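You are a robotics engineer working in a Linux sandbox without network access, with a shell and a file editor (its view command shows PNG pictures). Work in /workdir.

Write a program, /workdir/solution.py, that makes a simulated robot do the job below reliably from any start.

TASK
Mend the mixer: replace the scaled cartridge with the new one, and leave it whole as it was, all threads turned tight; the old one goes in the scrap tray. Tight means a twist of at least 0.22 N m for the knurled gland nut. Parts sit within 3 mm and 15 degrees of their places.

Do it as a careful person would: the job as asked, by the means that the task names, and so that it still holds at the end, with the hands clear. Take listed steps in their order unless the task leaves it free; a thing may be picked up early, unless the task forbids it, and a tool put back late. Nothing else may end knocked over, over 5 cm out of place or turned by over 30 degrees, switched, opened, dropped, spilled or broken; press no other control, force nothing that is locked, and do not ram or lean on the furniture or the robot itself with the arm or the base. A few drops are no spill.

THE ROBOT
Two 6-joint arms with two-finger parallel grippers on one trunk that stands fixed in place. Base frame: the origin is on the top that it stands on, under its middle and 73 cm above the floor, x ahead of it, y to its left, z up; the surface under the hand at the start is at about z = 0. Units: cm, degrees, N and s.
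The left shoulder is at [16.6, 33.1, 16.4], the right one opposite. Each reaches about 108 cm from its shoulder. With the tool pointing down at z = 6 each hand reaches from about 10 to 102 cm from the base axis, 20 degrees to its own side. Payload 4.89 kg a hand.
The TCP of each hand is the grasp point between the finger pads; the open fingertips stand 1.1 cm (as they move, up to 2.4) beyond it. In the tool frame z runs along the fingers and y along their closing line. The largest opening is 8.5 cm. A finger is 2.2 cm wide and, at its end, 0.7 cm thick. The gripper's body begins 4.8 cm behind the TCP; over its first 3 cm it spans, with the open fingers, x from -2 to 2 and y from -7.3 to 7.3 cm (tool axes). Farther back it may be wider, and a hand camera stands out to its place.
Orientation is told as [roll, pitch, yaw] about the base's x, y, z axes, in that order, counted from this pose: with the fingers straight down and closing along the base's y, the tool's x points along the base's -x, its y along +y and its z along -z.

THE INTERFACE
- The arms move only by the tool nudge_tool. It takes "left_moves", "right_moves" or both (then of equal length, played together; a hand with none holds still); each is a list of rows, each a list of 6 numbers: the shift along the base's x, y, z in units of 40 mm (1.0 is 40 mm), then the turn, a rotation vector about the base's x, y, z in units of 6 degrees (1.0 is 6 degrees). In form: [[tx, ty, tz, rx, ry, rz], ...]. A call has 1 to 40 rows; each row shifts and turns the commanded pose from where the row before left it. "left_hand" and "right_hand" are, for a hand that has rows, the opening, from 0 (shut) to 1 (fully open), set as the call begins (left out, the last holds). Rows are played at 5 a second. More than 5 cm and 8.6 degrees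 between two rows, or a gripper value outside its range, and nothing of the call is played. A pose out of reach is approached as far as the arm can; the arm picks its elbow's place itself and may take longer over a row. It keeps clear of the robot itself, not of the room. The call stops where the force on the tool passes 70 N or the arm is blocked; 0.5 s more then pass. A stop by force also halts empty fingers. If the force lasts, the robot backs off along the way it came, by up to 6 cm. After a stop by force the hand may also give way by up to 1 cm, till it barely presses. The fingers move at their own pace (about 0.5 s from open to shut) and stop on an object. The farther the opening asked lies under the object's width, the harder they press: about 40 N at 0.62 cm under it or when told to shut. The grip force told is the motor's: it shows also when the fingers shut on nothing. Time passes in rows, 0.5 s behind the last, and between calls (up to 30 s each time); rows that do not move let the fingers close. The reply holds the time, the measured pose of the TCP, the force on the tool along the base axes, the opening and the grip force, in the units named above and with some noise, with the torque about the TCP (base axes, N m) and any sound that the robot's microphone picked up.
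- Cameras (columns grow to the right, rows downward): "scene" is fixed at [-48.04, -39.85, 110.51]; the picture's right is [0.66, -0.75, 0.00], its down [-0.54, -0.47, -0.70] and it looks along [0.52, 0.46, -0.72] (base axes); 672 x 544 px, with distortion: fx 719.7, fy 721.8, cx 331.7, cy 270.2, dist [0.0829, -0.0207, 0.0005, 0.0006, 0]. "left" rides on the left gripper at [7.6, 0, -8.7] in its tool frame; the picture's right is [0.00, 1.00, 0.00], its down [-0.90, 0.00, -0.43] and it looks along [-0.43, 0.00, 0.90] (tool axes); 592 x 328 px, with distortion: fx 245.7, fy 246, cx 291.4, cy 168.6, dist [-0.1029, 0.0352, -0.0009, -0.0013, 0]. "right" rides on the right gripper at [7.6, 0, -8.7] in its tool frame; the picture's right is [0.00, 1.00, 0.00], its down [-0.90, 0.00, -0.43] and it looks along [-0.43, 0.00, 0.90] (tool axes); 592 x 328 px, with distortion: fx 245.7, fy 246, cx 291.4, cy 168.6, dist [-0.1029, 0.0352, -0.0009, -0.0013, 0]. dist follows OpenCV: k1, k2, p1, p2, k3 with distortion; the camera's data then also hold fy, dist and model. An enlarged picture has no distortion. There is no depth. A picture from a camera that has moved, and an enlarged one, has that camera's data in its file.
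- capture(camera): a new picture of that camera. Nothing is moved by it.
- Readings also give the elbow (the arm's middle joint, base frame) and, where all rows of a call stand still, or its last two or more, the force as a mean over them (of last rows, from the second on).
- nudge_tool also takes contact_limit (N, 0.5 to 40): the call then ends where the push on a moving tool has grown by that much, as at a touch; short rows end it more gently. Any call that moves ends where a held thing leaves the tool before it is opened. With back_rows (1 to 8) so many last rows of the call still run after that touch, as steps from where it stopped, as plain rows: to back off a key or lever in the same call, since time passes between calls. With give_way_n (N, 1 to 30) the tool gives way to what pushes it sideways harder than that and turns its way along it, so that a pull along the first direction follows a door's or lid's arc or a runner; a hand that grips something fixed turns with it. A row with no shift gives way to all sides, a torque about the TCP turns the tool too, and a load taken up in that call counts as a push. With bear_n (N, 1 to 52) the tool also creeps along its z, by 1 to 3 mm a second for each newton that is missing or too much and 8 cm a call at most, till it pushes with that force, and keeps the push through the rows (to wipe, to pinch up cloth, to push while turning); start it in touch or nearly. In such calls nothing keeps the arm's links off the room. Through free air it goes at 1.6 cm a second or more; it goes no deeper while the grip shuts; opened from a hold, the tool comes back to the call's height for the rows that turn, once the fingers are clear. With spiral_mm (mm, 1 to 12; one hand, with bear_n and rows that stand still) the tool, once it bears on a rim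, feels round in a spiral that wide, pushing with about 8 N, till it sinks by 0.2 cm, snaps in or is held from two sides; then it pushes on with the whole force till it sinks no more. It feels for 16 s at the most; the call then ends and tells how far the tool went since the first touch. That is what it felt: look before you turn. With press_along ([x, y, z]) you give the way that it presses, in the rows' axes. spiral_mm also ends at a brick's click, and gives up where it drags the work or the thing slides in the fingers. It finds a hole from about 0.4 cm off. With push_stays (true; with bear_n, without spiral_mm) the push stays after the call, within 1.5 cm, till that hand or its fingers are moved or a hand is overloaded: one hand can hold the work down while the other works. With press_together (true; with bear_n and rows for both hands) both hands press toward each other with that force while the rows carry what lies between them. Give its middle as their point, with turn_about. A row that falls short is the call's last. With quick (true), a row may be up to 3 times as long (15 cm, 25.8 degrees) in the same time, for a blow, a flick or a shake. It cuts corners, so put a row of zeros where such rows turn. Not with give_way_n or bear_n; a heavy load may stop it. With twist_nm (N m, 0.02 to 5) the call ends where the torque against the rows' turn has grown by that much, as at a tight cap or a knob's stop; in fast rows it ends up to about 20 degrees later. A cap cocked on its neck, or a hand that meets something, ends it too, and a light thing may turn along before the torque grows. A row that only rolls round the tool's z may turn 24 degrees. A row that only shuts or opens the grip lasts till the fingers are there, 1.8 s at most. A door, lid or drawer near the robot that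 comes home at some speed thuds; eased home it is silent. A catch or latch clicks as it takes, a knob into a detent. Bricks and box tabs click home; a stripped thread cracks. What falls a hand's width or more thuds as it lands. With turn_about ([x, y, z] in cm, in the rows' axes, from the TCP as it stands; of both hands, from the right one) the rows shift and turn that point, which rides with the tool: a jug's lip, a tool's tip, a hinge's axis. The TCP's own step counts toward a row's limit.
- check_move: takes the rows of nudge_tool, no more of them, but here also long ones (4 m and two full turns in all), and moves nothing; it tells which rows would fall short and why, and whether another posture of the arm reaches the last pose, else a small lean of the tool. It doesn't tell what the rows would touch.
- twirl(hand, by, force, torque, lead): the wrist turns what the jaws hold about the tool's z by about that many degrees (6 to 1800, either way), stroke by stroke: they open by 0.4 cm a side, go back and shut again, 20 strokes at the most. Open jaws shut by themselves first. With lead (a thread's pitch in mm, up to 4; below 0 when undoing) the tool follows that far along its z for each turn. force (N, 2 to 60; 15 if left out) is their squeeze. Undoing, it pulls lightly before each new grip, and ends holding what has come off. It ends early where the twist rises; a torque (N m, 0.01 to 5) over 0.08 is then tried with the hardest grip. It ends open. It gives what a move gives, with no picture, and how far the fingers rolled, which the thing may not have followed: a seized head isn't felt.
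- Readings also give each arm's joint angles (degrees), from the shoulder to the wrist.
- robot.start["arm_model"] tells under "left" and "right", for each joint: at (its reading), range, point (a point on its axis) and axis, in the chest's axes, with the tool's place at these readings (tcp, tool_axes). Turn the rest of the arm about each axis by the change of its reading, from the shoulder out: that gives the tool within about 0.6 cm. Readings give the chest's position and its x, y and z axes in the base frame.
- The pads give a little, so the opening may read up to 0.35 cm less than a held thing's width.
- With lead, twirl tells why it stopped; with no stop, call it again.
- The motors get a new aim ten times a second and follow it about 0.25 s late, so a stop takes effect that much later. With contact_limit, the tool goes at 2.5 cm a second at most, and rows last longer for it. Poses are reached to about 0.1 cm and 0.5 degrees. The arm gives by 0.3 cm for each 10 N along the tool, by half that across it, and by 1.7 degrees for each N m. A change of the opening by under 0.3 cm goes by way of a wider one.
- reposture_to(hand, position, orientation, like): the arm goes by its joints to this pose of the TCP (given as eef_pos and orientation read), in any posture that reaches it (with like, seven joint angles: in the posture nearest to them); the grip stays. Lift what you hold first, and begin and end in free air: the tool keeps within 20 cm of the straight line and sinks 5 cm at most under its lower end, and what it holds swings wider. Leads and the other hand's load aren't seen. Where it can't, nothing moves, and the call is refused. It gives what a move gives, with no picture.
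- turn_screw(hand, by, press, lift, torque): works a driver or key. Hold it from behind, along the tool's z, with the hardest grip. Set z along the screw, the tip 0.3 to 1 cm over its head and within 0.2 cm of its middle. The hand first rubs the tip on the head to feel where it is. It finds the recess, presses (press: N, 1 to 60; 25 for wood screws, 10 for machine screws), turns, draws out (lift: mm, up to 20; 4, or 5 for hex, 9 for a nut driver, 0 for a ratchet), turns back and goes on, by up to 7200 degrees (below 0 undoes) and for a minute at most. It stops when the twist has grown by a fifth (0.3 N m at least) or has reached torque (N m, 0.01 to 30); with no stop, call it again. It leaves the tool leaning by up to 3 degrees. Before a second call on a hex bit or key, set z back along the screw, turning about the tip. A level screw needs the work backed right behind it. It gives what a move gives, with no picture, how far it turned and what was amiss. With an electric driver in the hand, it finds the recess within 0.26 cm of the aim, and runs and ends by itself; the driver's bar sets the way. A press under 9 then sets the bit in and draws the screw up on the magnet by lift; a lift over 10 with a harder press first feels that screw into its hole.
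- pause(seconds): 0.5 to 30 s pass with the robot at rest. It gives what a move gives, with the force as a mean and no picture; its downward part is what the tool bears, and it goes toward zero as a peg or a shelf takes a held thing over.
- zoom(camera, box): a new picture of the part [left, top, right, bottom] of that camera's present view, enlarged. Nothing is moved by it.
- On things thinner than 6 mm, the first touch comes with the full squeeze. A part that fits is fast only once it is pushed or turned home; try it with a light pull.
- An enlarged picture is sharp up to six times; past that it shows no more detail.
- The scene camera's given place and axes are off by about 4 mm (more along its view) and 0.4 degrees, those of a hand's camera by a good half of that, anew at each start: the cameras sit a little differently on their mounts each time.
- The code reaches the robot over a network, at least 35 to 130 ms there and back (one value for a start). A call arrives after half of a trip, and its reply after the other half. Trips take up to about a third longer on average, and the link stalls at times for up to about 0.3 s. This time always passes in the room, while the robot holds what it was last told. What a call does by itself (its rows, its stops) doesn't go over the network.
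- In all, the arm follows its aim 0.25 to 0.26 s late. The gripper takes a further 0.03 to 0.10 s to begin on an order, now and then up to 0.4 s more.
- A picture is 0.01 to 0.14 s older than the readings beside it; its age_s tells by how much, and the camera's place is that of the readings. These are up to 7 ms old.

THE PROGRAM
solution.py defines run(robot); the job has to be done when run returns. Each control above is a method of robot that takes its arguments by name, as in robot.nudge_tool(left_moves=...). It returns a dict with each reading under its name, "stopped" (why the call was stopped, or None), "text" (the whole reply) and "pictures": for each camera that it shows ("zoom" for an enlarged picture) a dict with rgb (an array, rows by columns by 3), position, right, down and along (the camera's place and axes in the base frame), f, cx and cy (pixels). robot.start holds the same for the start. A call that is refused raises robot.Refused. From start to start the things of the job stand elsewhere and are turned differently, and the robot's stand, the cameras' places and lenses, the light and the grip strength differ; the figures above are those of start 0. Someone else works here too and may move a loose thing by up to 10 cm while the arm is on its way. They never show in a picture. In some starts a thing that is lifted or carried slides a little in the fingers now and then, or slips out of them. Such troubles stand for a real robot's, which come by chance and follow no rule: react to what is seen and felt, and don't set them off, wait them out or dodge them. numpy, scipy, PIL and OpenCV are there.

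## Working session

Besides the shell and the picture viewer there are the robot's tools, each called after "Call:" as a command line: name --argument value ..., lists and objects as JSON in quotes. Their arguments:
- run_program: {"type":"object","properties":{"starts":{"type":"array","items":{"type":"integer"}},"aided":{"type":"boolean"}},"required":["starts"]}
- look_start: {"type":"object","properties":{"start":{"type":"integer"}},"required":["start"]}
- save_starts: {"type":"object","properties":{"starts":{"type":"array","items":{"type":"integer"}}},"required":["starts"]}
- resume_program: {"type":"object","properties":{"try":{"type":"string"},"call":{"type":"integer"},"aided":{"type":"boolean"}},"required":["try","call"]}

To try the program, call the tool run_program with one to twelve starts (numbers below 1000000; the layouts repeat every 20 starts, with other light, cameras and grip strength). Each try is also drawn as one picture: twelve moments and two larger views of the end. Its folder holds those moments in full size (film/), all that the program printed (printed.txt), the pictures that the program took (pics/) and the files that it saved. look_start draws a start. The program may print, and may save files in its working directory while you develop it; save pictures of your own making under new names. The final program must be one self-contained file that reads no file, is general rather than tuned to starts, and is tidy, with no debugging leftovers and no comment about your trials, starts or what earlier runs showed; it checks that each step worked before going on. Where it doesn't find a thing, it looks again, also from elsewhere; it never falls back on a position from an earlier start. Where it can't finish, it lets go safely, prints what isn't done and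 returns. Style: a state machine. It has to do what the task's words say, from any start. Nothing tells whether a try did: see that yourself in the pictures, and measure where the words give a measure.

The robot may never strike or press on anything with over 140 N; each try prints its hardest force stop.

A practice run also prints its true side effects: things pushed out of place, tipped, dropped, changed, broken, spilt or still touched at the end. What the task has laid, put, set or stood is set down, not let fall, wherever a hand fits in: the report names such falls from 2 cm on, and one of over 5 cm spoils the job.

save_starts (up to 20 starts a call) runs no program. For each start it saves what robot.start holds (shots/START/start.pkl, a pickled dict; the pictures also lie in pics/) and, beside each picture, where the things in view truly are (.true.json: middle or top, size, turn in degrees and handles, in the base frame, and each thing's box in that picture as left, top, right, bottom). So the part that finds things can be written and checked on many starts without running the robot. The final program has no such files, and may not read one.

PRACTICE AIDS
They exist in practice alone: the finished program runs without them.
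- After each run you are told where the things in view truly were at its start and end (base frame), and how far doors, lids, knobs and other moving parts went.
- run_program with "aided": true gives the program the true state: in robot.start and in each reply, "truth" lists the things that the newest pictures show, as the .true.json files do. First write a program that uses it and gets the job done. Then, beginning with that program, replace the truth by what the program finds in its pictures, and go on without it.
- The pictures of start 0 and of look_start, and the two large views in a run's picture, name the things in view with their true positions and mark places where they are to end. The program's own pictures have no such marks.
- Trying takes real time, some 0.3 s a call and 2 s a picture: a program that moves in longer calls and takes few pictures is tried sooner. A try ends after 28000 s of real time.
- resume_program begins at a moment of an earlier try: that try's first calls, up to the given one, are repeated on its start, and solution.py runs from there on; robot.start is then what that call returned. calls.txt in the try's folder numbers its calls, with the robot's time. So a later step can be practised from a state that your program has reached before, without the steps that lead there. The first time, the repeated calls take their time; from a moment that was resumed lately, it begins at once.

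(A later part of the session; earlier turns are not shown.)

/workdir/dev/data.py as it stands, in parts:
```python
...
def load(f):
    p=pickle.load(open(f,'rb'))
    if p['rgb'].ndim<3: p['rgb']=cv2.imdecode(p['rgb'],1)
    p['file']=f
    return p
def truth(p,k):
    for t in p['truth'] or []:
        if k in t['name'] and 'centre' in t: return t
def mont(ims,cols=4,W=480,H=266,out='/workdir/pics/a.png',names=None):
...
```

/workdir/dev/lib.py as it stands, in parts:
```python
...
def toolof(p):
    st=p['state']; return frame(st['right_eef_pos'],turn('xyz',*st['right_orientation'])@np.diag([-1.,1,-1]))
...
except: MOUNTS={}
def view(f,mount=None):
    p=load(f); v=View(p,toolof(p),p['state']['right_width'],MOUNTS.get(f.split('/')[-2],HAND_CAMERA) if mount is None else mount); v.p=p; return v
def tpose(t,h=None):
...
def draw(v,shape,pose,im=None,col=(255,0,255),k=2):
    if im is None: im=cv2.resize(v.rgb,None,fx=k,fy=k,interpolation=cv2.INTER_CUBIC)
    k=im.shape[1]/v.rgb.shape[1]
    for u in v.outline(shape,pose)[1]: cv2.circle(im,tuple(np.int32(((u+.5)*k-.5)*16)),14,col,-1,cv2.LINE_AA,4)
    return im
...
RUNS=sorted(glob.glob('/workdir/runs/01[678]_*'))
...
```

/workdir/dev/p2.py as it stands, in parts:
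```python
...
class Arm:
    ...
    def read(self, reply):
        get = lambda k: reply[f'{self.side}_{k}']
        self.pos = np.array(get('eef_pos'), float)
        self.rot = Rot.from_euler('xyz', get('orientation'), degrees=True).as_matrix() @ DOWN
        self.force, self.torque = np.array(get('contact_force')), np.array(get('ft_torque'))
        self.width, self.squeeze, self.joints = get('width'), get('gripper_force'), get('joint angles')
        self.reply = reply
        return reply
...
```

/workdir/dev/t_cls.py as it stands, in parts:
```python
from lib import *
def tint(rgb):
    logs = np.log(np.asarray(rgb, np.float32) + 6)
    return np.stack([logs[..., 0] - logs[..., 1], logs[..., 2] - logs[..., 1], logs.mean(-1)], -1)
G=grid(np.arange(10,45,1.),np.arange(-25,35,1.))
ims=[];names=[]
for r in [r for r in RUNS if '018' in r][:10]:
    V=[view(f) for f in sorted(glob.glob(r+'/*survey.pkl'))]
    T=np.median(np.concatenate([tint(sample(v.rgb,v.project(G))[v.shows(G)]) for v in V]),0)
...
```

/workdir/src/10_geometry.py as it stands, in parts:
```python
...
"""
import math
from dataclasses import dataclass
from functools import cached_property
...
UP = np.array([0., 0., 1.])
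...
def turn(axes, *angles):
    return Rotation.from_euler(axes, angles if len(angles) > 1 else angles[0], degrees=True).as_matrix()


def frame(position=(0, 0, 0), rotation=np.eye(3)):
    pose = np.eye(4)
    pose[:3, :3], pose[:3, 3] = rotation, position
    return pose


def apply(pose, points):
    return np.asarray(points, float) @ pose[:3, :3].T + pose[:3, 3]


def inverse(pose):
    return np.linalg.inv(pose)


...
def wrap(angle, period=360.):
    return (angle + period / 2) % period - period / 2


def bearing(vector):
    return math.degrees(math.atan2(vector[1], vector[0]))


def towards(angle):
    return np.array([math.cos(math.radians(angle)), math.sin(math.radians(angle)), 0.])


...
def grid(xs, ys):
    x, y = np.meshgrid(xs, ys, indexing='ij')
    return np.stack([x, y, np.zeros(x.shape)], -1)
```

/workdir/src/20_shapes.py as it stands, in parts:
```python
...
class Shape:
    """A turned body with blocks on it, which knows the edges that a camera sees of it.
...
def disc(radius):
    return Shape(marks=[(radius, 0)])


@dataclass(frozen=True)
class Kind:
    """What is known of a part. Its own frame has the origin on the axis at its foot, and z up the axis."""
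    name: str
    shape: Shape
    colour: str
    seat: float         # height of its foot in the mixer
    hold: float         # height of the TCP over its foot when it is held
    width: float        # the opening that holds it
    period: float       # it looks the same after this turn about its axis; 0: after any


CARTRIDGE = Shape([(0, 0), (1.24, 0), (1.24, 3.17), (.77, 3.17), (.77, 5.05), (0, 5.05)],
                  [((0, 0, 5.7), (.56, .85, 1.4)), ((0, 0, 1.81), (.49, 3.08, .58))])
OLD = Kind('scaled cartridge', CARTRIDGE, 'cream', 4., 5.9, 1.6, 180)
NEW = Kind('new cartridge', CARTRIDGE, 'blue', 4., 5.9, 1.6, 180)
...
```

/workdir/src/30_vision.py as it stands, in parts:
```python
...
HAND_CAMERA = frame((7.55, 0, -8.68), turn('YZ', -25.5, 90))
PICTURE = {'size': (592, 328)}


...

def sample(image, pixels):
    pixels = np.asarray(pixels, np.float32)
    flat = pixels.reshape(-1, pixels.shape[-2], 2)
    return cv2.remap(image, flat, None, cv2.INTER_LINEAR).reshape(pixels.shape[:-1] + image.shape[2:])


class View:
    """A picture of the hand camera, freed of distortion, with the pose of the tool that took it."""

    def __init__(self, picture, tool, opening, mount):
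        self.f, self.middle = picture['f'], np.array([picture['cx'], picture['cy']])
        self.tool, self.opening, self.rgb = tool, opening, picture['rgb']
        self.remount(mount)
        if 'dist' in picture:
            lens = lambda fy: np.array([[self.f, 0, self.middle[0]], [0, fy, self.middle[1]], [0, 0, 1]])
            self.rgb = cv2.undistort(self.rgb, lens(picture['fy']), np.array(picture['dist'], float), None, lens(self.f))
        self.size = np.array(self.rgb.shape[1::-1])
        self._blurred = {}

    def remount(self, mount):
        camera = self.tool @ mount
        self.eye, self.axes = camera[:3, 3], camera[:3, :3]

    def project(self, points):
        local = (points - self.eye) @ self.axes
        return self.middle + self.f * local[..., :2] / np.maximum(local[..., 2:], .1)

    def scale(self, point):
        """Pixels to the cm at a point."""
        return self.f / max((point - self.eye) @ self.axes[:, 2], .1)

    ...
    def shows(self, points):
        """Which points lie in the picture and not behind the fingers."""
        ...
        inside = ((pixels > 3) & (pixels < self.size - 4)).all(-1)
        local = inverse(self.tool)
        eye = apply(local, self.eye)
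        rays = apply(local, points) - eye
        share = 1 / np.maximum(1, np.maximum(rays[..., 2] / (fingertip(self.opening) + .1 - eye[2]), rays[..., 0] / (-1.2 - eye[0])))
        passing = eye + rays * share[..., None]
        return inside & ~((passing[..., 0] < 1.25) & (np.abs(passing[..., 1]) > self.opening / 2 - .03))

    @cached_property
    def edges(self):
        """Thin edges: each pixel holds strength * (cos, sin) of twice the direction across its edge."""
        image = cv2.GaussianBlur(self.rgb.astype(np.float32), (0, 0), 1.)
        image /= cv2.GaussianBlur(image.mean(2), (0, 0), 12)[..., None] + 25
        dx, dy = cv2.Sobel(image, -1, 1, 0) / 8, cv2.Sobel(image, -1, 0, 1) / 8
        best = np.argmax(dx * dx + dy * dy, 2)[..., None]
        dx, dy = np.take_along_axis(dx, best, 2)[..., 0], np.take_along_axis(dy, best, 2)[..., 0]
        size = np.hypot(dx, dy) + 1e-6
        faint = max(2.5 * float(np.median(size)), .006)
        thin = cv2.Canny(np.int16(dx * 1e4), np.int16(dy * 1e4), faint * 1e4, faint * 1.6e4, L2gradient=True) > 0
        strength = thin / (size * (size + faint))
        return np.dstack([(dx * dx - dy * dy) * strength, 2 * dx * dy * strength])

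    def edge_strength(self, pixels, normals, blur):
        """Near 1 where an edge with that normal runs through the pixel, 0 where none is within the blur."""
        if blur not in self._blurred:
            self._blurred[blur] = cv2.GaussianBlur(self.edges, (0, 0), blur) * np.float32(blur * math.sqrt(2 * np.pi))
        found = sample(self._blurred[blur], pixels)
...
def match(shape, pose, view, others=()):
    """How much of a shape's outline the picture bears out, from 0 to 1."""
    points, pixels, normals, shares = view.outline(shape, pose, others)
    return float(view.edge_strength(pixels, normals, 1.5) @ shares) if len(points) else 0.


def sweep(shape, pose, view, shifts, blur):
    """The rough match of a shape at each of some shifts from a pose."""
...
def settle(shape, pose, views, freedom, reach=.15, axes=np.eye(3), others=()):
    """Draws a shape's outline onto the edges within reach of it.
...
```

View /workdir/pics/a.png

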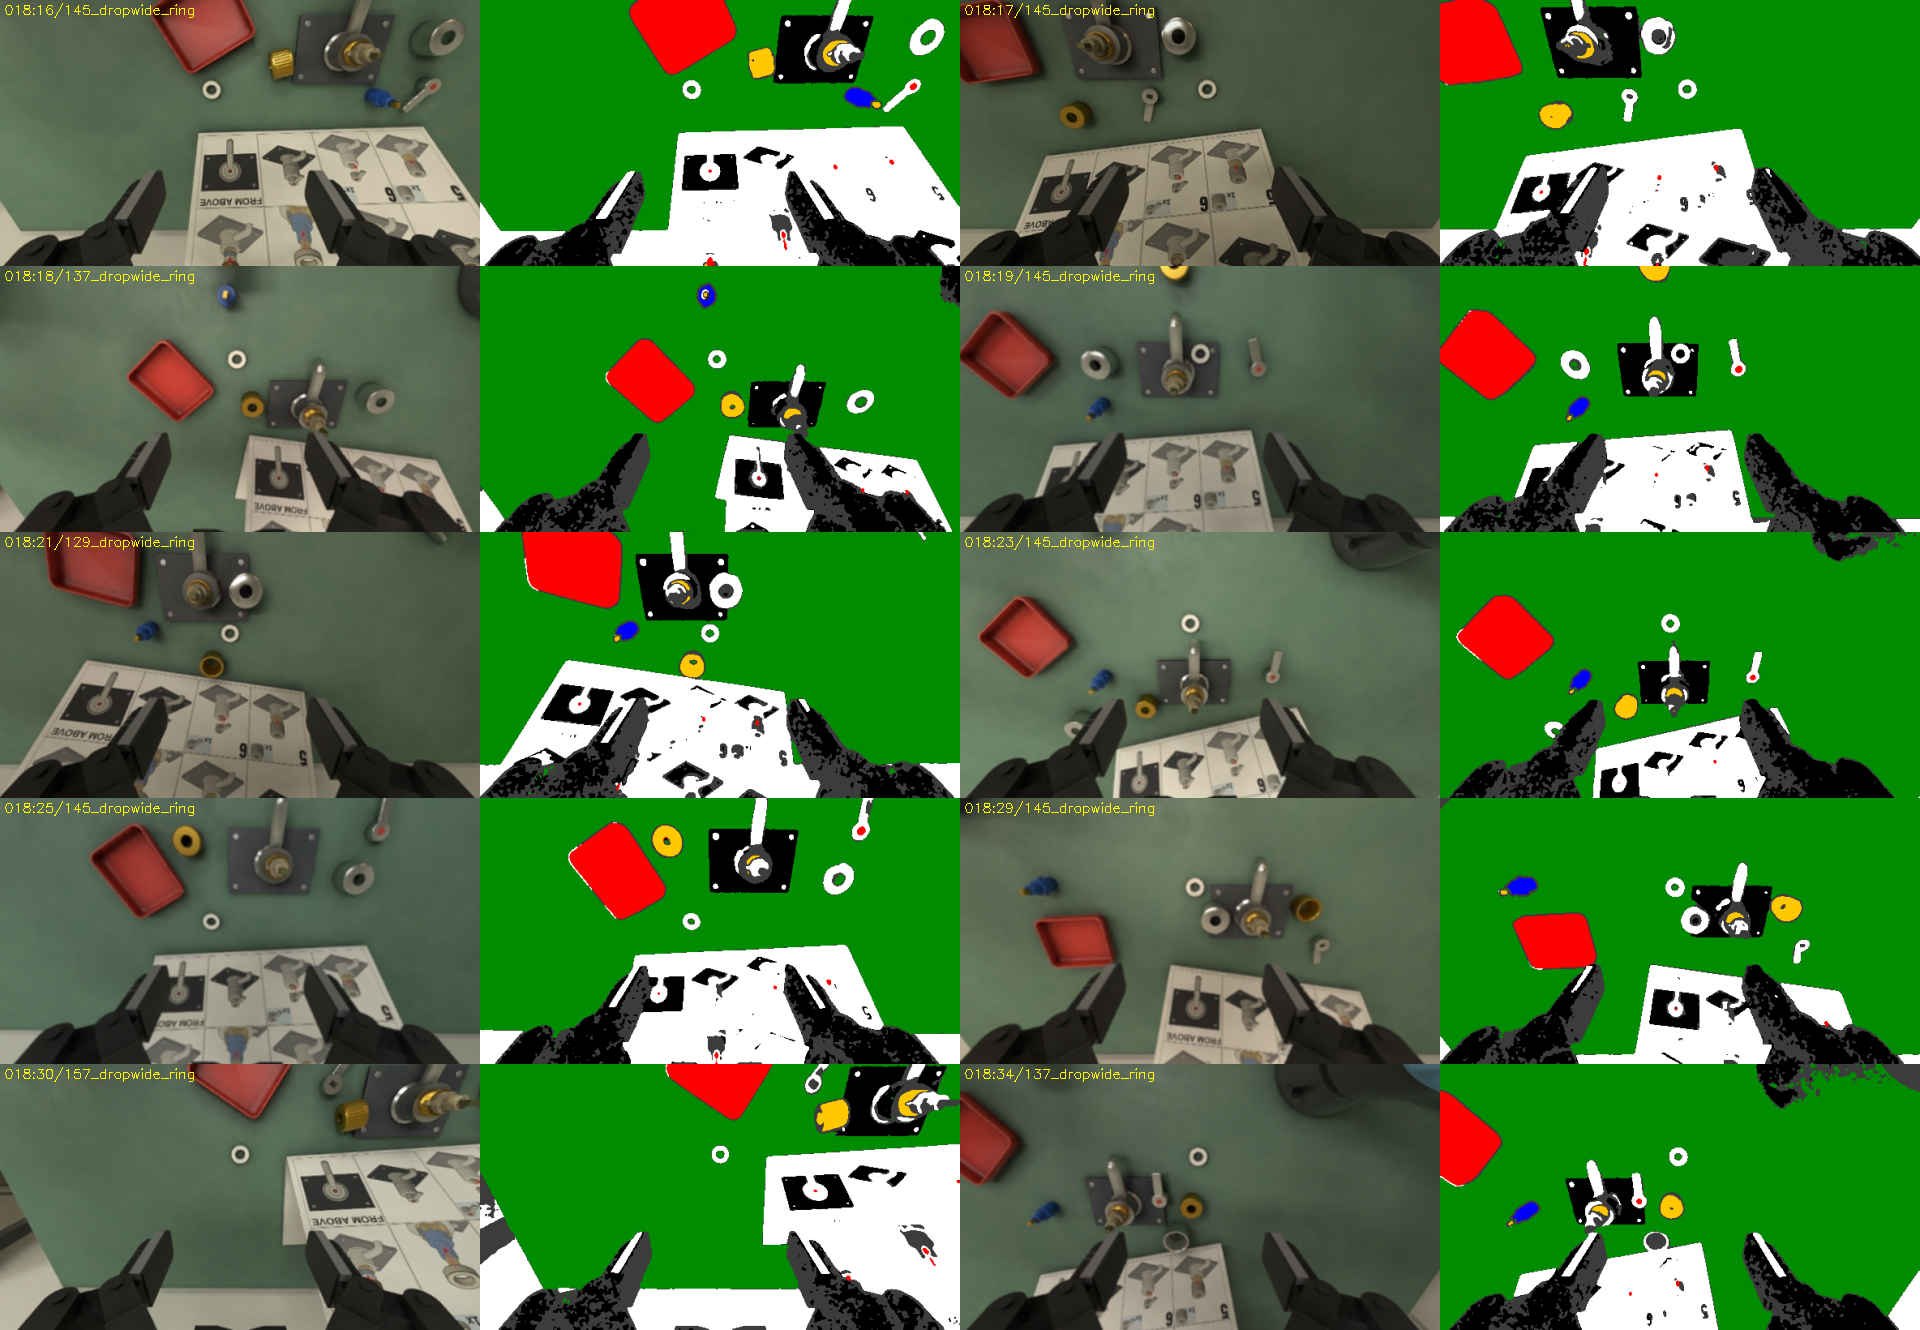

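```bash
cd /workdir && grep -h -i "twirl" runs/00*/log.txt runs/01[0-5]*/log.txt runs/00*/printed.txt runs/01[0-5]*/printed.txt 2>/dev/null | cut -c1-420 | head -24; echo; grep -h "twirl" runs/017*/log.txt | grep torque | cut -c1-400 | head -5; grep -h "screw_nut\|twist_nm': 0.12" runs/017_start13/log.txt | cut -c1-330; grep -h "## press" runs/017*/log.txt | head -8
```

```text
58 twirl {'hand': 'right', 'by': -360, 'force': 30, 'lead': -1.5} t=101.3 p=[34.0, 20.03, 8.63] o=[1.3, -0.1, 179.6] F=[-0.3, 0.2, -0.3] T=[0.03, 0.0, 0.02] w=6.1 gf=0.1 fingers rolled: -360.0 | strokes: 4
59 twirl {'hand': 'right', 'by': -360, 'force': 30, 'lead': -1.5} t=133.5 p=[34.01, 20.01, 8.85] o=[0.1, 0.7, 179.9] F=[0.1, -0.2, 0.0] T=[-0.01, 0.01, 0.03] w=6.1 gf=0.0 fingers rolled: -360.0 | strokes: 3
60 twirl {'hand': 'right', 'by': -360, 'force': 30, 'lead': -1.5} t=165.7 p=[34.02, 19.98, 9.06] o=[-0.8, 0.9, -179.8] F=[-0.5, -0.5, 0.6] T=[0.01, -0.01, 0.01] w=6.1 gf=0.1 fingers rolled: -360.0 | strokes: 3
61 twirl {'hand': 'right', 'by': -360, 'force': 30, 'lead': -1.5} t=212.0 p=[33.97, 19.93, 9.25] o=[-0.2, -1.4, 66.8] F=[-0.1, -0.5, 1.0] T=[-0.01, -0.02, 0.01] w=5.99 gf=0.0 fingers rolled: -213.0 | strokes: 5 | stopped: it turns too hard, or the strokes slip, at about 0.78 N m
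>> twirl {'hand': 'right', 'by': -180, 'force': 30, 'lead': -1.5}
>> twirl {'hand': 'right', 'by': -360, 'force': 30, 'lead': -2}
>> twirl {'hand': 'right', 'by': -360, 'force': 30, 'lead': -2}
>> twirl {'hand': 'right', 'by': -360, 'force': 30, 'lead': -2}
>> twirl {'hand': 'right', 'by': 720, 'force': 20, 'lead': 1.5, 'torque': 0.3}
>> twirl {'hand': 'right', 'by': 720, 'force': 20, 'lead': 1.5, 'torque': 0.3}
>> twirl {'hand': 'right', 'by': 60, 'force': 60, 'lead': 1.5, 'torque': 0.4}
>> twirl {'hand': 'right', 'by': 60, 'force': 60, 'lead': 1.5, 'torque': 0.7}

(26.6) 246 twirl {'hand': 'right', 'by': 90, 'force': 20, 'lead': 1.5, 'torque': 0.3} t=321.2 p=[34.17, 4.92, 8.45] o=[-0.3, 0.0, -44.1] F=[-0.3, 0.3, 0.1] T=[0.0, 0.03, -0.01] w=6.14 gf=0.0 fingers rolled: 90.0 | strokes: 3
(17.1) 245 twirl {'hand': 'right', 'by': 90, 'force': 20, 'lead': 1.5, 'torque': 0.3} t=324.9 p=[33.93, 14.91, 8.42] o=[0.0, -0.3, 52.2] F=[-0.1, 0.4, 0.3] T=[0.02, 0.01, 0.0] w=6.08 gf=0.0 fingers rolled: 0.0 | strokes: 2 | stopped: the twist at the wrist rose to the torque asked for
(18.3) 247 twirl {'hand': 'right', 'by': 90, 'force': 20, 'lead': 1.5, 'torque': 0.3} t=356.3 p=[34.01, 10.01, 8.45] o=[0.0, -0.1, 36.8] F=[0.4, 0.1, 0.6] T=[-0.01, -0.02, 0.01] w=6.1 gf=0.1 fingers rolled: 10.0 | strokes: 2 | stopped: the twist at the wrist rose to the torque asked for
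(17.9) 245 twirl {'hand': 'right', 'by': 90, 'force': 20, 'lead': 1.5, 'torque': 0.3} t=336.7 p=[28.99, 9.98, 8.42] o=[0.0, -0.1, 36.4] F=[-0.2, -0.7, 0.2] T=[0.0, -0.01, -0.02] w=6.09 gf=0.0 fingers rolled: 11.0 | strokes: 2 | stopped: the twist at the wrist rose to the torque asked for
(12.9) 246 twirl {'hand': 'right', 'by': 90, 'force': 20, 'lead': 1.5, 'torque': 0.3} t=351.3 p=[24.13, 5.09, 8.41] o=[0.0, 0.1, 32.9] F=[0.5, 0.8, -0.3] T=[0.01, 0.01, 0.0] w=6.08 gf=0.2 fingers rolled: 11.0 | strokes: 2 | stopped: the twist at the wrist rose to the torque asked for
(2.3) 218 nudge {'twist_nm': 0.12, 'right_moves': 6} t=295.4 p=[33.99, 9.99, 8.87] o=[0.1, 0.0, -111.3] F=[0.0, 0.7, -3.1] T=[0.02, 0.02, 0.01] w=4.07 gf=30.5 
(1.2) 219 zoom screw_nut {'camera': 'right', 'box': [158, 149, 424, 296]}
(4.8) 224 nudge {'twist_nm': 0.12, 'right_moves': 17} t=307.0 p=[34.01, 10.05, 8.49] o=[0.2, -0.1, -111.4] F=[0.7, 0.3, 0.2] T=[0.0, -0.04, 0.04] w=4.03 gf=30.8 
(1.4) 225 zoom screw_nut {'camera': 'right', 'box': [158, 148, 424, 296]}
(11.7) 230 nudge {'twist_nm': 0.12, 'right_moves': 17} t=319.3 p=[33.98, 9.94, 8.45] o=[0.0, -0.2, -111.4] F=[0.7, 1.2, -1.2] T=[0.0, -0.22, -0.03] w=4.1 gf=31.2 
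(1.6) 231 zoom screw_nut {'camera': 'right', 'box': [158, 148, 424, 296]}
(11.1) 236 nudge {'twist_nm': 0.12, 'right_moves': 17} t=331.6 p=[34.01, 10.0, 8.3] o=[0.0, -0.2, -111.2] F=[1.7, 0.5, 0.6] T=[0.14, 0.17, 0.0] w=4.09 gf=30.9 
(1.6) 237 zoom screw_nut {'camera': 'right', 'box': [158, 148, 424, 296]}
(2.6) 242 nudge {'twist_nm': 0.12, 'right_moves': 17} t=340.1 p=[34.01, 9.99, 8.44] o=[-0.1, -0.2, -172.5] F=[1.1, 0.6, 0.6] T=[-0.17, 0.06, -0.12] w=4.06 gf=30.6 stopped in row 3 (right hand): the torque grew by the amount asked; the commanded pose is now the measured one
(1.6) 243 zoom screw_nut {'camera': 'right', 'box': [158, 148, 424, 296]}
## press [34.02  5.    8.54] [-6.4 -9.3 15.5] []
## press [34.13  5.06 11.37] [-3.  -4.3 18.6] []
## press [34.12 15.01  8.68] [-3.1 -5.1 19.2] []
## press [34.28 14.95 11.82] [-3.1 -4.1 18.2] []
## press [33.98 10.    8.58] [-4.2 -4.7 19.5] []
## press [34.03  9.99 11.37] [-1.3 -2.1 18.3] []
## press [29.17  9.99  8.53] [-2.3 -2.1 16.4] []
## press [29.2   9.99 11.38] [-3.4 -4.5 17.1] []
```

```bash
cd /workdir && sed -n '/fitted_dome/,$p' runs/017_start13/log.txt | cut -c1-260 | head -50; grep -h "## fit " runs/01[67]*/log.txt | awk '{print $3,$(NF-6),$(NF-5),$(NF-4)}' | sort | awk '{a[$1]=a[$1]" "$2} END{for(k in a) print k,a[k]}'; tail -12 runs/017_start13/printed.txt | cut -c1-400
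```

```text
(1.6) 269 zoom fitted_dome {'camera': 'right', 'box': [158, 149, 424, 296]}
## fitted dome rel [-0.03  0.    1.68] yaw -90 tilt 0 w 4.71 gf 31.1
(1.2) 270 nudge {'right_moves': 1, 'right_hand': 0.79} t=385.5 p=[33.97, 9.99, 8.57] o=[-0.1, 0.2, 0.1] F=[0.4, 0.2, -0.2] T=[0.0, -0.02, 0.0] w=6.7 gf=0.0 
(0.9) 271 nudge {'right_moves': 3} t=386.9 p=[34.11, 9.98, 13.74] o=[0.2, -0.2, 0.1] F=[1.1, 0.4, 0.5] T=[0.05, -0.01, 0.03] w=6.7 gf=0.0 
(1.2) 272 zoom back_dome {'camera': 'right', 'box': [168, 107, 414, 244]}
##    {'name': 'chrome dome', 'centre': [34.0, 10.0, 6.9], 'size': [4.7, 4.7, 3.9], 'yaw': -90.0, 'tilt': 0, 'foot_top_z': [5.0, 8.9]}
(0.2) (0.6) 274 nudge {'right_moves': 1} t=388.0 p=[33.96, 10.04, 15.3] o=[0.2, -0.3, 0.1] F=[1.3, 0.1, 0.2] T=[-0.03, 0.02, 0.0] w=6.7 gf=0.1 
(0.8) 275 nudge {'right_moves': 4, 'right_hand': 1.0} t=389.5 p=[34.17, 22.94, 15.3] o=[0.1, -0.3, 0.2] F=[0.8, 0.3, -0.1] T=[-0.02, -0.02, 0.03] w=8.53 gf=0.0 
(1.1) 276 capture wide_lever {'camera': 'right'}
(0.9) 277 nudge {'right_moves': 3} t=390.8 p=[34.11, 22.93, 10.04] o=[0.2, -0.3, 0.2] F=[-0.1, 0.1, 0.3] T=[-0.04, 0.01, -0.01] w=8.53 gf=0.1 
(1.0) 278 zoom table_lever {'camera': 'right', 'box': [183, 101, 399, 220]}
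(0.7) 279 nudge {'right_moves': 2, 'right_hand': 0.54} t=392.0 p=[34.1, 22.95, 5.48] o=[0.1, -0.3, -0.3] F=[0.0, -0.1, -0.4] T=[-0.02, 0.04, 0.0] w=4.65 gf=0.1 
(1.9) 280 nudge {'contact_limit': 6, 'right_moves': 10} t=394.8 p=[34.03, 23.04, 2.17] o=[0.2, -0.3, -0.4] F=[1.2, 0.5, 0.9] T=[-0.03, 0.02, 0.0] w=4.65 gf=0.0 stopped in row 10 (right hand): CONTACT
(2.1) 281 nudge {'right_moves': 1, 'right_hand': 0.0} t=396.5 p=[34.04, 23.02, 2.38] o=[0.0, -0.3, -0.3] F=[1.0, -2.9, 4.6] T=[-0.05, 0.04, -0.01] w=2.54 gf=31.1 
(1.4) 282 zoom gripped_lever {'camera': 'right', 'box': [158, 148, 424, 296]}
## gripped lever rel [1.95 0.07 1.27] yaw -91 tilt 0 w 2.54 gf 31.1
(2.8) 283 nudge {'right_moves': 6} t=398.4 p=[34.16, 22.76, 15.96] o=[0.0, -0.3, -0.3] F=[0.5, -0.3, -0.1] T=[0.03, -0.04, 0.0] w=2.54 gf=31.0 
(1.3) 284 zoom lifted_lever {'camera': 'right', 'box': [158, 148, 424, 296]}
## lifted lever rel [1.97 0.03 1.35] yaw -91 tilt 0 w 2.54 gf 31.0
(2.1) 285 nudge {'right_moves': 4} t=400.0 p=[34.07, 9.83, 16.06] o=[0.2, -0.2, 0.7] F=[0.2, 0.3, -1.4] T=[0.05, 0.0, -0.04] w=2.54 gf=31.0 
(1.7) 286 zoom carried_lever {'camera': 'right', 'box': [158, 148, 424, 296]}
## carried lever rel [ 1.97 -0.01  1.35] yaw -90 tilt 0 w 2.54 gf 31.0
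(2.2) 287 nudge {'right_moves': 5} t=401.7 p=[34.04, 9.87, 13.46] o=[0.1, -0.2, 0.7] F=[-0.3, -0.4, -0.1] T=[0.01, 0.0, 0.01] w=2.54 gf=30.7 
(1.5) 288 zoom above_lever {'camera': 'right', 'box': [158, 148, 424, 296]}
## above lever rel [1.94 0.05 1.35] yaw -90 tilt 0 w 2.54 gf 30.7
(5.7) 289 nudge {'contact_limit': 5, 'right_moves': 15} t=405.4 p=[34.04, 9.98, 11.48] o=[0.2, -0.4, 0.7] F=[2.8, 1.4, 0.4] T=[0.03, -0.02, -0.06] w=2.54 gf=31.1 
## fit lever [34.04  9.98 11.48] want 11.600000000000001 [2.8 1.4 0.4]
(7.8) 290 nudge {'bear_n': 18, 'right_moves': 10} t=408.0 p=[34.03, 9.99, 11.37] o=[0.2, -0.4, 0.7] F=[-1.3, -2.1, 18.3] T=[-0.08, 0.04, -0.02] w=2.54 gf=31.1 
## press [34.03  9.99 11.37] [-1.3 -2.1 18.3] []
(1.5) 291 zoom fitted_lever {'camera': 'right', 'box': [158, 148, 424, 296]}
## fitted lever rel [2.04 0.03 1.36] yaw -90 tilt 0 w 2.54 gf 31.1
(2.4) 292 nudge {'right_moves': 1, 'right_hand': 0.54} t=409.6 p=[34.03, 9.99, 11.36] o=[0.1, -0.4, 0.7] F=[0.3, 0.4, 0.4] T=[0.01, 0.0, 0.01] w=4.66 gf=0.0 
(1.4) 293 nudge {'right_moves': 4} t=411.0 p=[34.03, 9.86, 16.74] o=[-0.1, 0.0, 0.7] F=[0.2, 0.3, 0.3] T=[-0.01, -0.02, 0.0] w=4.66 gf=0.0 
(1.9) 294 zoom back_lever {'camera': 'right', 'box': [188, 100, 398, 217]}
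##    {'name': 'mixer lever', 'centre': [32.0, 10.0, 10.0], 'size': [2.6, 6.5, 2.1], 'yaw': -89.0, 'tilt': 0, 'foot_top_z': [9.0, 11.1]}
(1.8) 295 nudge {'right_moves': 3, 'right_hand': 1.0} t=412.4 p=[33.99, 10.19, 28.11] o=[-0.2, 0.2, 0.2] F=[-0.4, -0.4, 0.0] T=[-0.01, -0.01, 0.0] w=8.54 gf=0.1 
(1.7) 296 capture end {'camera': 'right'}
## real 652 {'nudge_tool': [193.0, 459.0], 'capture': [10.0, 19.0], 'check_move': [20.0, 8.0], 'zoom': [71.0, 122.0], 'twirl': [2.0, 42.0]}
nut  10. 14.99 15. 20.01 20.01 5. 8.88] 8.89] 8.92] 8.95] 9.05] 9.1 9.99
new  10.04 10.61] 11.9 15.07 19.98 20.01 20.03 20.06 5. 5.08 9.88] 9.88] 9.95] 9.99 ]
ring  10.98] 11.31] 14.92 14.98 15.09 20.04 20.06 20.09 5.01 5.01 5.09 9.63] 9.67] 9.73]
lever  11.39] 11.67] 11.75] 12.58] 13.05] 13.13] 20. 20.05 5.09 9.98 ]
dome  10. 11.88] 11.96] 15.01 5. 5. 8.55] 8.57] 8.58] 8.6 8.68] ]
[7] LEFT [-5.23 60.36 69.89] [-160.3, -11.6, 0.0, 34.6, 23.0, 89.8, -70.3] [14.37, 39.8, 57.91]
[296] real 652 {'nudge_tool': [193.0, 459.0], 'capture': [10.0, 19.0], 'check_move': [20.0, 8.0], 'zoom': [71.0, 122.0], 'twirl': [2.0, 42.0]}
```

```bash
cd /workdir && python3 - <<'E'
import re
s=open('src/10_geometry.py').read()
s=s.replace("import math\nfrom dataclasses","import itertools\nimport math\nfrom dataclasses")
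s=s.rstrip()+'''


def corners(low, high):
    return np.array(list(itertools.product(*zip(low, high))), float)


def prism(radius, top):
    return np.array([radius * towards(angle) + z * UP for angle in range(0, 360, 30) for z in (0, top)])


'''
open('src/10_geometry.py','w').write(s)
s=open('src/30_vision.py').read()
s=s.replace("PICTURE = {'size': (592, 328)}\n",'''# Bounds of the tints, counted from the tint of the table.
COLOURS = {'table': ((-.1, -.12, -9), (.1, .12, 9)),
           'red': ((.4, -.35, -9), (9, 9, 9)),
           'blue': ((-9, .4, -9), (.12, 9, 9)),
           'brass': ((.2, -9, -9), (.8, -.4, 9)),
           'cream': ((.2, -.4, -.5), (.45, 0, 9)),
           'pale': ((.12, -.05, -.15), (.4, .35, 9)),
           'dark': ((.1, .08, -9), (.4, .35, -.05))}
''')
s=s.replace('''def sample(image, pixels):''','''def tint(rgb):
    """Red over green, blue over green and brightness, as logarithms."""
    logs = np.log(np.asarray(rgb, np.float32) + 6)
    return np.stack([logs[..., 0] - logs[..., 1], logs[..., 2] - logs[..., 1], logs.mean(-1)], -1)


def sample(image, pixels):''')
s=s.replace('''class View:
    """A picture of the hand camera, freed of distortion, with the pose of the tool that took it."""

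    def __init__(self, picture, tool, opening, mount):
        self.f, self.middle = picture['f'], np.array([picture['cx'], picture['cy']])
        self.tool, self.opening, self.rgb = tool, opening, picture['rgb']
        self.remount(mount)
''','''@dataclass
class Camera:
    """What is learnt of the hand camera: its pose in the tool frame, and the tint that it gives the table."""
    mount: np.ndarray
    table: np.ndarray = None


class View:
    """A picture of the hand camera, freed of distortion, with the pose of the tool that took it."""

    def __init__(self, picture, camera, tool, opening):
        self.f, self.middle = picture['f'], np.array([picture['cx'], picture['cy']])
        self.camera, self.tool, self.opening, self.rgb = camera, tool, opening, picture['rgb']
        self.remount(camera.mount)
''')
s=s.replace('''    @cached_property
    def edges(self):''','''    @cached_property
    def tints(self):
        return tint(cv2.GaussianBlur(self.rgb.astype(np.float32), (0, 0), 1.))

    def coloured(self, colour):
        """A mask of the pixels that have a colour."""
        low, high = COLOURS[colour] + self.camera.table
        return ((self.tints > low) & (self.tints < high)).all(-1).astype(np.float32)

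    @cached_property
    def edges(self):''')
open('src/30_vision.py','w').write(s)
s=open('dev/lib.py').read()
s=s.replace("v=View(p,toolof(p),p['state']['right_width'],MOUNTS.get(f.split('/')[-2],HAND_CAMERA) if mount is None else mount)","v=View(p,Camera(MOUNTS.get(f.split('/')[-2],HAND_CAMERA) if mount is None else mount,TINTS.get(f.split('/')[-2])),toolof(p),p['state']['right_width'])")
s=s.replace("def view(f","try: TINTS=pickle.load(open('/workdir/dev/tints.pkl','rb'))\nexcept: TINTS={}\ndef view(f")
open('dev/lib.py','w').write(s)
E
cat > src/35_finding.py <<'E'
# ---------------------------------------------------------------- finding

CELL = .25
MAP = grid(np.arange(-5, 72, CELL), np.arange(-55, 58, CELL))
PLATE, TRAY, LEAFLET = (10., 14., .8), (12., 10., 2.5), (19.3, 42., 26.5)


def table_tint(views):
    """The table fills most of the space before the robot."""
    points = grid(np.arange(10, 45), np.arange(-25, 35))
    return np.median(np.concatenate([sample(view.tints, view.project(points))[view.shows(points)] for view in views]), 0)


def share(views, colour, points):
    """For each point, in what share of the pictures that show it it has a colour."""
    shown = np.array([view.shows(points) for view in views])
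    hits = np.array([sample(view.coloured(colour), view.project(points)) for view in views])
    return ((hits * shown).sum(0) / np.maximum(shown.sum(0), 1)).astype(np.float32)


def find_box(inside, around, size, least):
    """The pose of the rectangle that has most of one map inside it and of another round it, or None."""
    span = np.arange(-(half := int(math.hypot(*size[:2]) / 2 / CELL) + 8), half + 1) * CELL
    best, found = least, None
    for yaw in range(-90, 90, 2):
        beyond = (np.abs(grid(span, span) @ turn('z', yaw)) - np.divide(size, 2)).max(-1)
        means = [cv2.filter2D(image, -1, zone / np.float32(zone.sum()), borderType=cv2.BORDER_CONSTANT)
                 for image, zone in ((inside, beyond < 0), (around, np.abs(beyond - .75) < .75))]
        score = means[0] * means[1]
        if score.max() > best:
            best, found = score.max(), frame(MAP.reshape(-1, 3)[score.argmax()], turn('z', yaw))
    find_box.best = best
    return found


def find_bare(views):
    """A map of where any picture shows the table itself."""
    return np.float32(share(views, 'table', MAP) > .1)


def find_tray(views):
    red = share(views, 'red', MAP + TRAY[2] * UP)
    return find_box(red, 1 - red, TRAY, .5)


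def find_leaflet(bare):
    return find_box(1 - bare, bare, LEAFLET, .3)


def find_mixer(views):
    """The mixer's frame lies on the table, under its axis; the spout points along its -x."""
    top = MAP + PLATE[2] * UP
    plate = find_box(share(views, 'dark', top), find_bare(views), PLATE, .25)
    if plate is None:
        return None
    ends = np.array([[(x, 0, 4.) for x in (-7, -8, -9)], [(x, 0, 4.) for x in (7, 8, 9)]])
    near, far = share(views, 'table', apply(plate, ends)).sum(1)
    return plate @ frame(rotation=turn('z', 0 if near < far else 180))
E
cat > dev/t_sur.py <<'E'
from lib import *
import time
TT={}
for r in RUNS:
    V=[view(f,HAND_CAMERA) for f in sorted(glob.glob(r+'/*survey.pkl'))]
    T=table_tint(V); TT[r.split('/')[-1]]=T
    for v in V: v.camera.table=T
    tr={}
    for v in V:
        for k in ('dome','tray','leaflet'):
            if truth(v.p,k): tr[k]=truth(v.p,k)
    t0=time.time(); bare=find_bare(V); o=[]
    for k,f,dy,per in (('dome',lambda:find_mixer(V),90,360),('tray',lambda:find_tray(V),0,180),('leaflet',lambda:find_leaflet(bare),90,180)):
        p=f()
        o.append((k,None) if p is None or k not in tr else (np.round(p[:2,3]-tr[k]['centre'][:2],1).tolist(),round(wrap(bearing(p[:3,0])-tr[k]['yaw']-dy,per)),round(float(find_box.best),2)))
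    print(r.split('/')[-1],o,round(time.time()-t0,1))
pickle.dump(TT,open('/workdir/dev/tints.pkl','wb'))
E
cd dev && python3 t_sur.py
```

```text
016_start0 [([0.2, -0.2], 0, 0.68), ([0.0, -0.1], 1, 0.86), ([0.1, -0.6], 1, 0.52)] 11.2
016_start10 [([0.5, -0.2], -180, 0.55), ([1.1, 0.3], 0, 0.65), ([0.5, -0.1], 0, 0.57)] 10.5
016_start2 [([0.0, -0.2], 0, 0.65), ([1.7, -0.2], 14, 0.61), ([0.2, -0.1], 0, 0.54)] 10.5
017_start11 [([0.0, 0.0], 0, 0.64), ([0.0, 0.1], 0, 0.81), ([0.0, -0.1], 0, 0.54)] 10.5
017_start12 [([-0.5, 0.0], 0, 0.63), ([-0.2, 0.1], -1, 0.85), ([-0.5, -0.4], 1, 0.54)] 9.6
017_start13 [([0.0, -0.2], 0, 0.6), ([-0.1, 0.1], -2, 0.82), ([0.0, -0.1], 1, 0.55)] 8.8
017_start14 [([-0.2, 0.0], 0, 0.65), ('tray', None), ([-0.1, 0.1], 0, 0.6)] 10.5
017_start15 [([-0.2, 0.0], 0, 0.57), ([-0.4, 0.0], -1, 0.81), ([-0.5, 0.2], 0, 0.54)] 9.5
017_start3 [([-0.2, -0.2], 0, 0.62), ([0.2, 0.4], -1, 0.82), ([-0.2, -0.1], 0, 0.54)] 10.3
017_start4 [([-0.2, 0.0], 0, 0.66), ([-0.1, 0.0], -2, 0.82), ([0.1, 0.4], 0, 0.54)] 10.7
017_start5 [([-0.2, 0.2], 0, 0.61), ([-0.1, 0.3], 1, 0.82), ([-0.2, 0.2], 0, 0.59)] 11.2
017_start6 [([0.0, -0.2], 0, 0.65), ([0.1, 0.1], -5, 0.87), ([-0.1, -0.1], 0, 0.53)] 11.2
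017_start7 [([-0.2, -0.2], 0, 0.65), ([0.0, -0.0], 0, 0.87), ([0.0, -0.3], -1, 0.54)] 10.8
017_start8 [([-0.5, 0.0], 0, 0.63), ([-0.4, 0.3], -2, 0.81), ([-0.4, 0.3], 0, 0.55)] 10.9
017_start9 [([-0.2, -0.2], 0, 0.62), ([-0.5, -0.1], -3, 0.82), ([-0.3, -0.6], 0, 0.54)] 10.2
018_start16 [([0.0, 0.2], 0, 0.61), ([-0.1, 0.5], 1, 0.79), ([-0.1, -0.0], 0, 0.6)] 10.4
018_start17 [([0.2, -0.2], 0, 0.61), ([0.1, 0.1], -2, 0.82), ([0.2, 0.2], 0, 0.5)] 10.1
018_start18 [([0.0, -0.2], 0, 0.63), ([0.1, 0.2], -1, 0.83), ([-0.4, -0.3], 1, 0.54)] 10.9
018_start19 [([0.0, -0.2], 0, 0.62), ([0.1, 0.2], 0, 0.83), ([-0.1, -0.2], 0, 0.54)] 9.5
018_start21 [([0.5, 0.0], 0, 0.59), ([0.4, 0.1], -1, 0.82), ([0.4, -0.2], 0, 0.55)] 8.3
018_start23 [([0.0, 0.0], 0, 0.63), ([0.2, 0.7], -1, 0.77), ([0.0, -0.6], 0, 0.53)] 10.8
018_start25 [([0.0, 0.0], 0, 0.57), ([-0.1, 0.1], 1, 0.8), ([-0.2, 0.4], 0, 0.58)] 11.5
018_start29 [([0.0, 0.0], 0, 0.57), ([0.0, 0.4], -3, 0.8), ([-0.0, -0.6], 0, 0.54)] 11.1
018_start30 [([0.2, -0.2], 0, 0.57), ([0.1, -0.2], 0, 0.8), ([0.0, 0.2], 0, 0.59)] 10.9
018_start34 [([0.0, 0.0], 0, 0.61), ([0.0, 0.4], -1, 0.78), ([0.1, -0.2], 0, 0.56)] 10.9
```

```bash
cd /workdir && python3 - <<'E'
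s=open('src/35_finding.py').read()
s=s.replace("CELL = .25","CELL = .5").replace("/ 2 / CELL) + 8)","/ 2 / CELL) + 4)")
s=s[:s.index("def find_mixer")]+'''def find_plate(views, bare):
    return find_box(share(views, 'dark', MAP + PLATE[2] * UP), bare, PLATE, .25)


def slide(shape, pose, view, reach, step):
    """The pose, moved over the table to where the shape matches best, and that match."""
    shifts = grid(*[np.arange(-reach, reach + step / 2, step)] * 2).reshape(-1, 3)
    scores = sweep(shape, pose, view, shifts, max(1.5, round(step * view.scale(pose[:3, 3]))))
    return frame(shifts[scores.argmax()]) @ pose, scores.max()


def sight_marks(view, mixer):
    """The plate's screws and the lever's dot: where each is on the mixer, and where in the picture."""
    for shape, point in MARKS:
        pose, _ = slide(shape, frame(apply(mixer, point)), view, 1., .08)
        pose = settle(shape, pose, [view], (.3, .3, 0, 0, 0, 0), .08)
        if match(shape, pose, view) > .62:
            yield view, point, view.project(pose[:3, 3])


def calibrate(sightings, mixer):
    """The camera's mount and the mixer's pose that agree best with the sightings, and how many of them agree."""
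    def poses(values):
        return (HAND_CAMERA @ frame(values[:3], turn('xyz', *values[3:6])),
                frame((*values[6:8], 0)) @ mixer @ frame(rotation=turn('z', values[8])))

    def misses(values):
        mount, pose = poses(values)
        for view, _, _ in sightings:
            view.remount(mount)
        pixels = [view.project(apply(pose, point)) - pixel for view, point, pixel in sightings]
        return np.r_[np.ravel(pixels) / .4, values / (.2, .2, .33, .25, .25, .25, 1, 1, 3)]

    best = least_squares(misses, np.zeros(9), loss='soft_l1').x
    return *poses(best), int((np.abs(misses(best)[:-9]).reshape(-1, 2).max(1) < 3).sum())


def face_spout(mixer, view):
    """Of the plate's two ways round, the one in which the lever points along -x, as the spout does."""
    return max((mixer @ frame(rotation=turn('z', yaw)) for yaw in (0, 180)),
               key=lambda pose: match(LEVER.shape, pose @ frame(LEVER.seat * UP), view))
'''
s=s.replace("PLATE, TRAY, LEAFLET = (10., 14., .8), (12., 10., 2.5), (19.3, 42., 26.5)\n","""PLATE, TRAY, LEAFLET = (10., 14., .8), (12., 10., 2.5), (19.3, 42., 26.5)
MARKS = [(disc(.39), (x, y, .9)) for x in (-3.8, 3.8) for y in (-5.8, 5.8)] + [(disc(.47), (-.08, 0, 11.14))]
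""")
open('src/35_finding.py','w').write(s)
E
cat > dev/t_cal.py <<'E'
from lib import *
import time
for r in RUNS:
    V=[view(f,HAND_CAMERA) for f in sorted(glob.glob(r+'/*survey.pkl'))]
    t0=time.time(); bare=find_bare(V); M=find_plate(V,bare); sc=find_box.best; t1=time.time()
    M=M@frame(rotation=turn('z',180))
    C=[view(f,HAND_CAMERA) for f in sorted(glob.glob(r+'/*_cal.pkl'))]
    S=[]; tr=truth(C[0].p,'dome')['centre']; e0=M[:2,3]-tr[:2]; mount=HAND_CAMERA
    M=face_spout(M,C[0]); ms=[match(LEVER.shape,M@frame(LEVER.seat*UP,turn('z',y)),C[0]) for y in (0,180)]
    for v in C:
        v.remount(mount); S+=sight_marks(v,M); mount,M,n=calibrate(S,M)
    d=inverse(MOUNTS[r.split('/')[-1]])@mount
    print(r.split('/')[-1],round(sc,2),e0,np.round(ms,2),'->',M[:2,3]-tr[:2],round(bearing(M[:3,0]),1),n,len(S),d[:3,3],Rotation.from_matrix(d[:3,:3]).as_rotvec(degrees=True),round(t1-t0,1),round(time.time()-t1,1))
E
cd dev && python3 t_cal.py
```

```text
016_start0 0.7 [ 0.  -0.5] [0.26 0.13] -> [-0.01 -0.01] -0.0 22 22 [0.01 0.02 0.01] [ 0.04 -0.02  0.01] 1.3 1.4
016_start10 0.58 [0.5 0. ] [0.64 0.32] -> [-0.01 -0.02] 0.2 22 22 [-0.02  0.03  0.02] [ 0.07  0.08 -0.15] 1.2 1.4
016_start2 0.65 [0. 0.] [0.62 0.37] -> [-0.01 -0.  ] 0.2 22 22 [-0.03  0.03  0.01] [ 0.07  0.09 -0.19] 1.1 1.2
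017_start11 0.64 [0. 0.] [0.47 0.32] -> [0.01 0.01] -0.4 21 22 [0.05 0.03 0.01] [ 0.06 -0.17  0.34] 1.0 1.0
017_start12 0.64 [-0.5  0. ] [0.42 0.2 ] -> [-0.01 -0.01] 0.0 22 22 [0.   0.02 0.01] [ 0.05  0.   -0.02] 1.0 1.3
017_start13 0.61 [0. 0.] [0.55 0.33] -> [-0.01  0.  ] 0.2 22 22 [-0.03  0.03  0.01] [ 0.06  0.1  -0.2 ] 0.8 1.3
017_start14 0.65 [0. 0.] [0.47 0.24] -> [-0.01 -0.02] 0.3 22 22 [-0.06  0.03  0.01] [ 0.05  0.17 -0.29] 1.2 1.3
017_start15 0.58 [0. 0.] [0.41 0.21] -> [-0.02  0.  ] -0.0 22 22 [0.01 0.02 0.  ] [ 0.05 -0.03  0.  ] 1.2 1.1
017_start3 0.63 [0. 0.] [0.67 0.34] -> [-0.   -0.01] -0.0 22 22 [0.   0.03 0.  ] [ 0.05 -0.    0.01] 0.9 1.3
017_start4 0.66 [0. 0.] [0.44 0.21] -> [ 0.   -0.01] -0.4 23 23 [0.06 0.02 0.  ] [ 0.03 -0.19  0.37] 1.0 0.9
017_start5 0.61 [0. 0.] [0.31 0.17] -> [-0. -0.] 0.0 22 22 [-0.01  0.02  0.01] [ 0.04  0.02 -0.04] 0.8 0.9
017_start6 0.65 [0. 0.] [0.59 0.25] -> [-0.01 -0.01] -0.4 22 22 [0.05 0.02 0.01] [ 0.05 -0.16  0.35] 0.9 0.9
017_start7 0.66 [ 0.  -0.5] [0.29 0.14] -> [-0.01  0.01] 0.2 22 22 [-0.02  0.02  0.01] [ 0.05  0.08 -0.18] 1.0 1.2
017_start8 0.64 [-0.5  0. ] [0.16 0.15] -> [-0.01 -0.01] 0.0 22 22 [-0.    0.02  0.01] [ 0.05  0.02 -0.05] 1.2 1.4
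017_start9 0.62 [0. 0.] [0.5  0.26] -> [-0.01 -0.01] 0.2 22 22 [-0.02  0.01  0.  ] [ 0.02  0.06 -0.15] 1.2 1.4
018_start16 0.62 [0. 0.] [0.59 0.34] -> [0.   0.01] -0.2 22 22 [0.02 0.02 0.01] [ 0.04 -0.07  0.14] 1.3 1.4
018_start17 0.62 [0. 0.] [0.32 0.2 ] -> [-0.01 -0.02] -0.0 22 22 [0.01 0.02 0.01] [ 0.04 -0.03  0.02] 1.4 1.6
018_start18 0.64 [0. 0.] [0.54 0.3 ] -> [ 0.   -0.01] 0.0 22 22 [-0.    0.02  0.01] [ 0.04  0.02 -0.04] 1.4 1.4
018_start19 0.63 [0. 0.] [0.54 0.32] -> [-0.02 -0.  ] -0.1 22 22 [0.02 0.02 0.  ] [ 0.04 -0.05  0.08] 1.2 1.4
018_start21 0.6 [0.5 0. ] [0.31 0.13] -> [-0. -0.] 0.1 22 22 [-0.01  0.02  0.01] [ 0.04  0.03 -0.06] 1.1 1.1
018_start23 0.63 [0. 0.] [0.31 0.17] -> [-0.01 -0.02] 0.3 22 22 [-0.04  0.01  0.01] [ 0.03  0.12 -0.27] 1.3 1.5
018_start25 0.59 [0. 0.] [0.49 0.31] -> [-0.01 -0.02] 0.3 22 22 [-0.04  0.03  0.01] [ 0.05  0.12 -0.23] 1.4 1.5
018_start29 0.58 [0. 0.] [0.43 0.21] -> [-0.   -0.02] -0.3 22 22 [0.05 0.02 0.01] [ 0.03 -0.14  0.25] 1.3 1.4
018_start30 0.58 [ 0.  -0.5] [0.17 0.16] -> [-0.03 -0.  ] -179.9 17 22 [-0.    0.13 -0.01] [ 0.25  0.01 -0.05] 1.3 1.4
018_start34 0.62 [0. 0.] [0.39 0.26] -> [-0.01 -0.01] -0.1 22 22 [0.02 0.02 0.01] [ 0.04 -0.07  0.11] 1.4 1.5
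```

```bash
cd /workdir && python3 - <<'E'
s=open('src/35_finding.py').read()
s=s.replace("key=lambda pose: match(LEVER.shape, pose @ frame(LEVER.seat * UP), view))","key=lambda pose: slide(LEVER.shape, pose @ frame(LEVER.seat * UP), view, 1., .1)[1])")
open('src/35_finding.py','w').write(s)
E
cd dev && python3 t_cal.py | cut -c1-90 | awk '{print $1,$(NF-8),$(NF-7),$(NF-6),$(NF-5),$(NF-4)}' | grep -c 179; cat > t_mix.py <<'E'
from lib import *
ims=[]
SP=Shape([(0,.8),(2.9,.8),(2.9,1.3),(2.4,1.3),(2.4,5),(1.7,5),(1.7,6.4),(0,6.4)],[((0,0,.4),(10,14,.8)),((-5.8,0,3.6),(7.6,1.8,1.8))])
for f in sorted(glob.glob('/workdir/runs/017_start12/*cal.pkl'))[1:4]+sorted(glob.glob('/workdir/runs/017_start12/*on_empty.pkl'))+sorted(glob.glob('/workdir/runs/017_start12/*on_scaled.pkl'))+sorted(glob.glob('/workdir/runs/017_start12/*tray.pkl')):
    v=view(f); ims.append(draw(v,SP,frame((34,15,0))))
mont(ims,2,W=960,H=532)
E
python3 t_mix.py
```

```text
0
```

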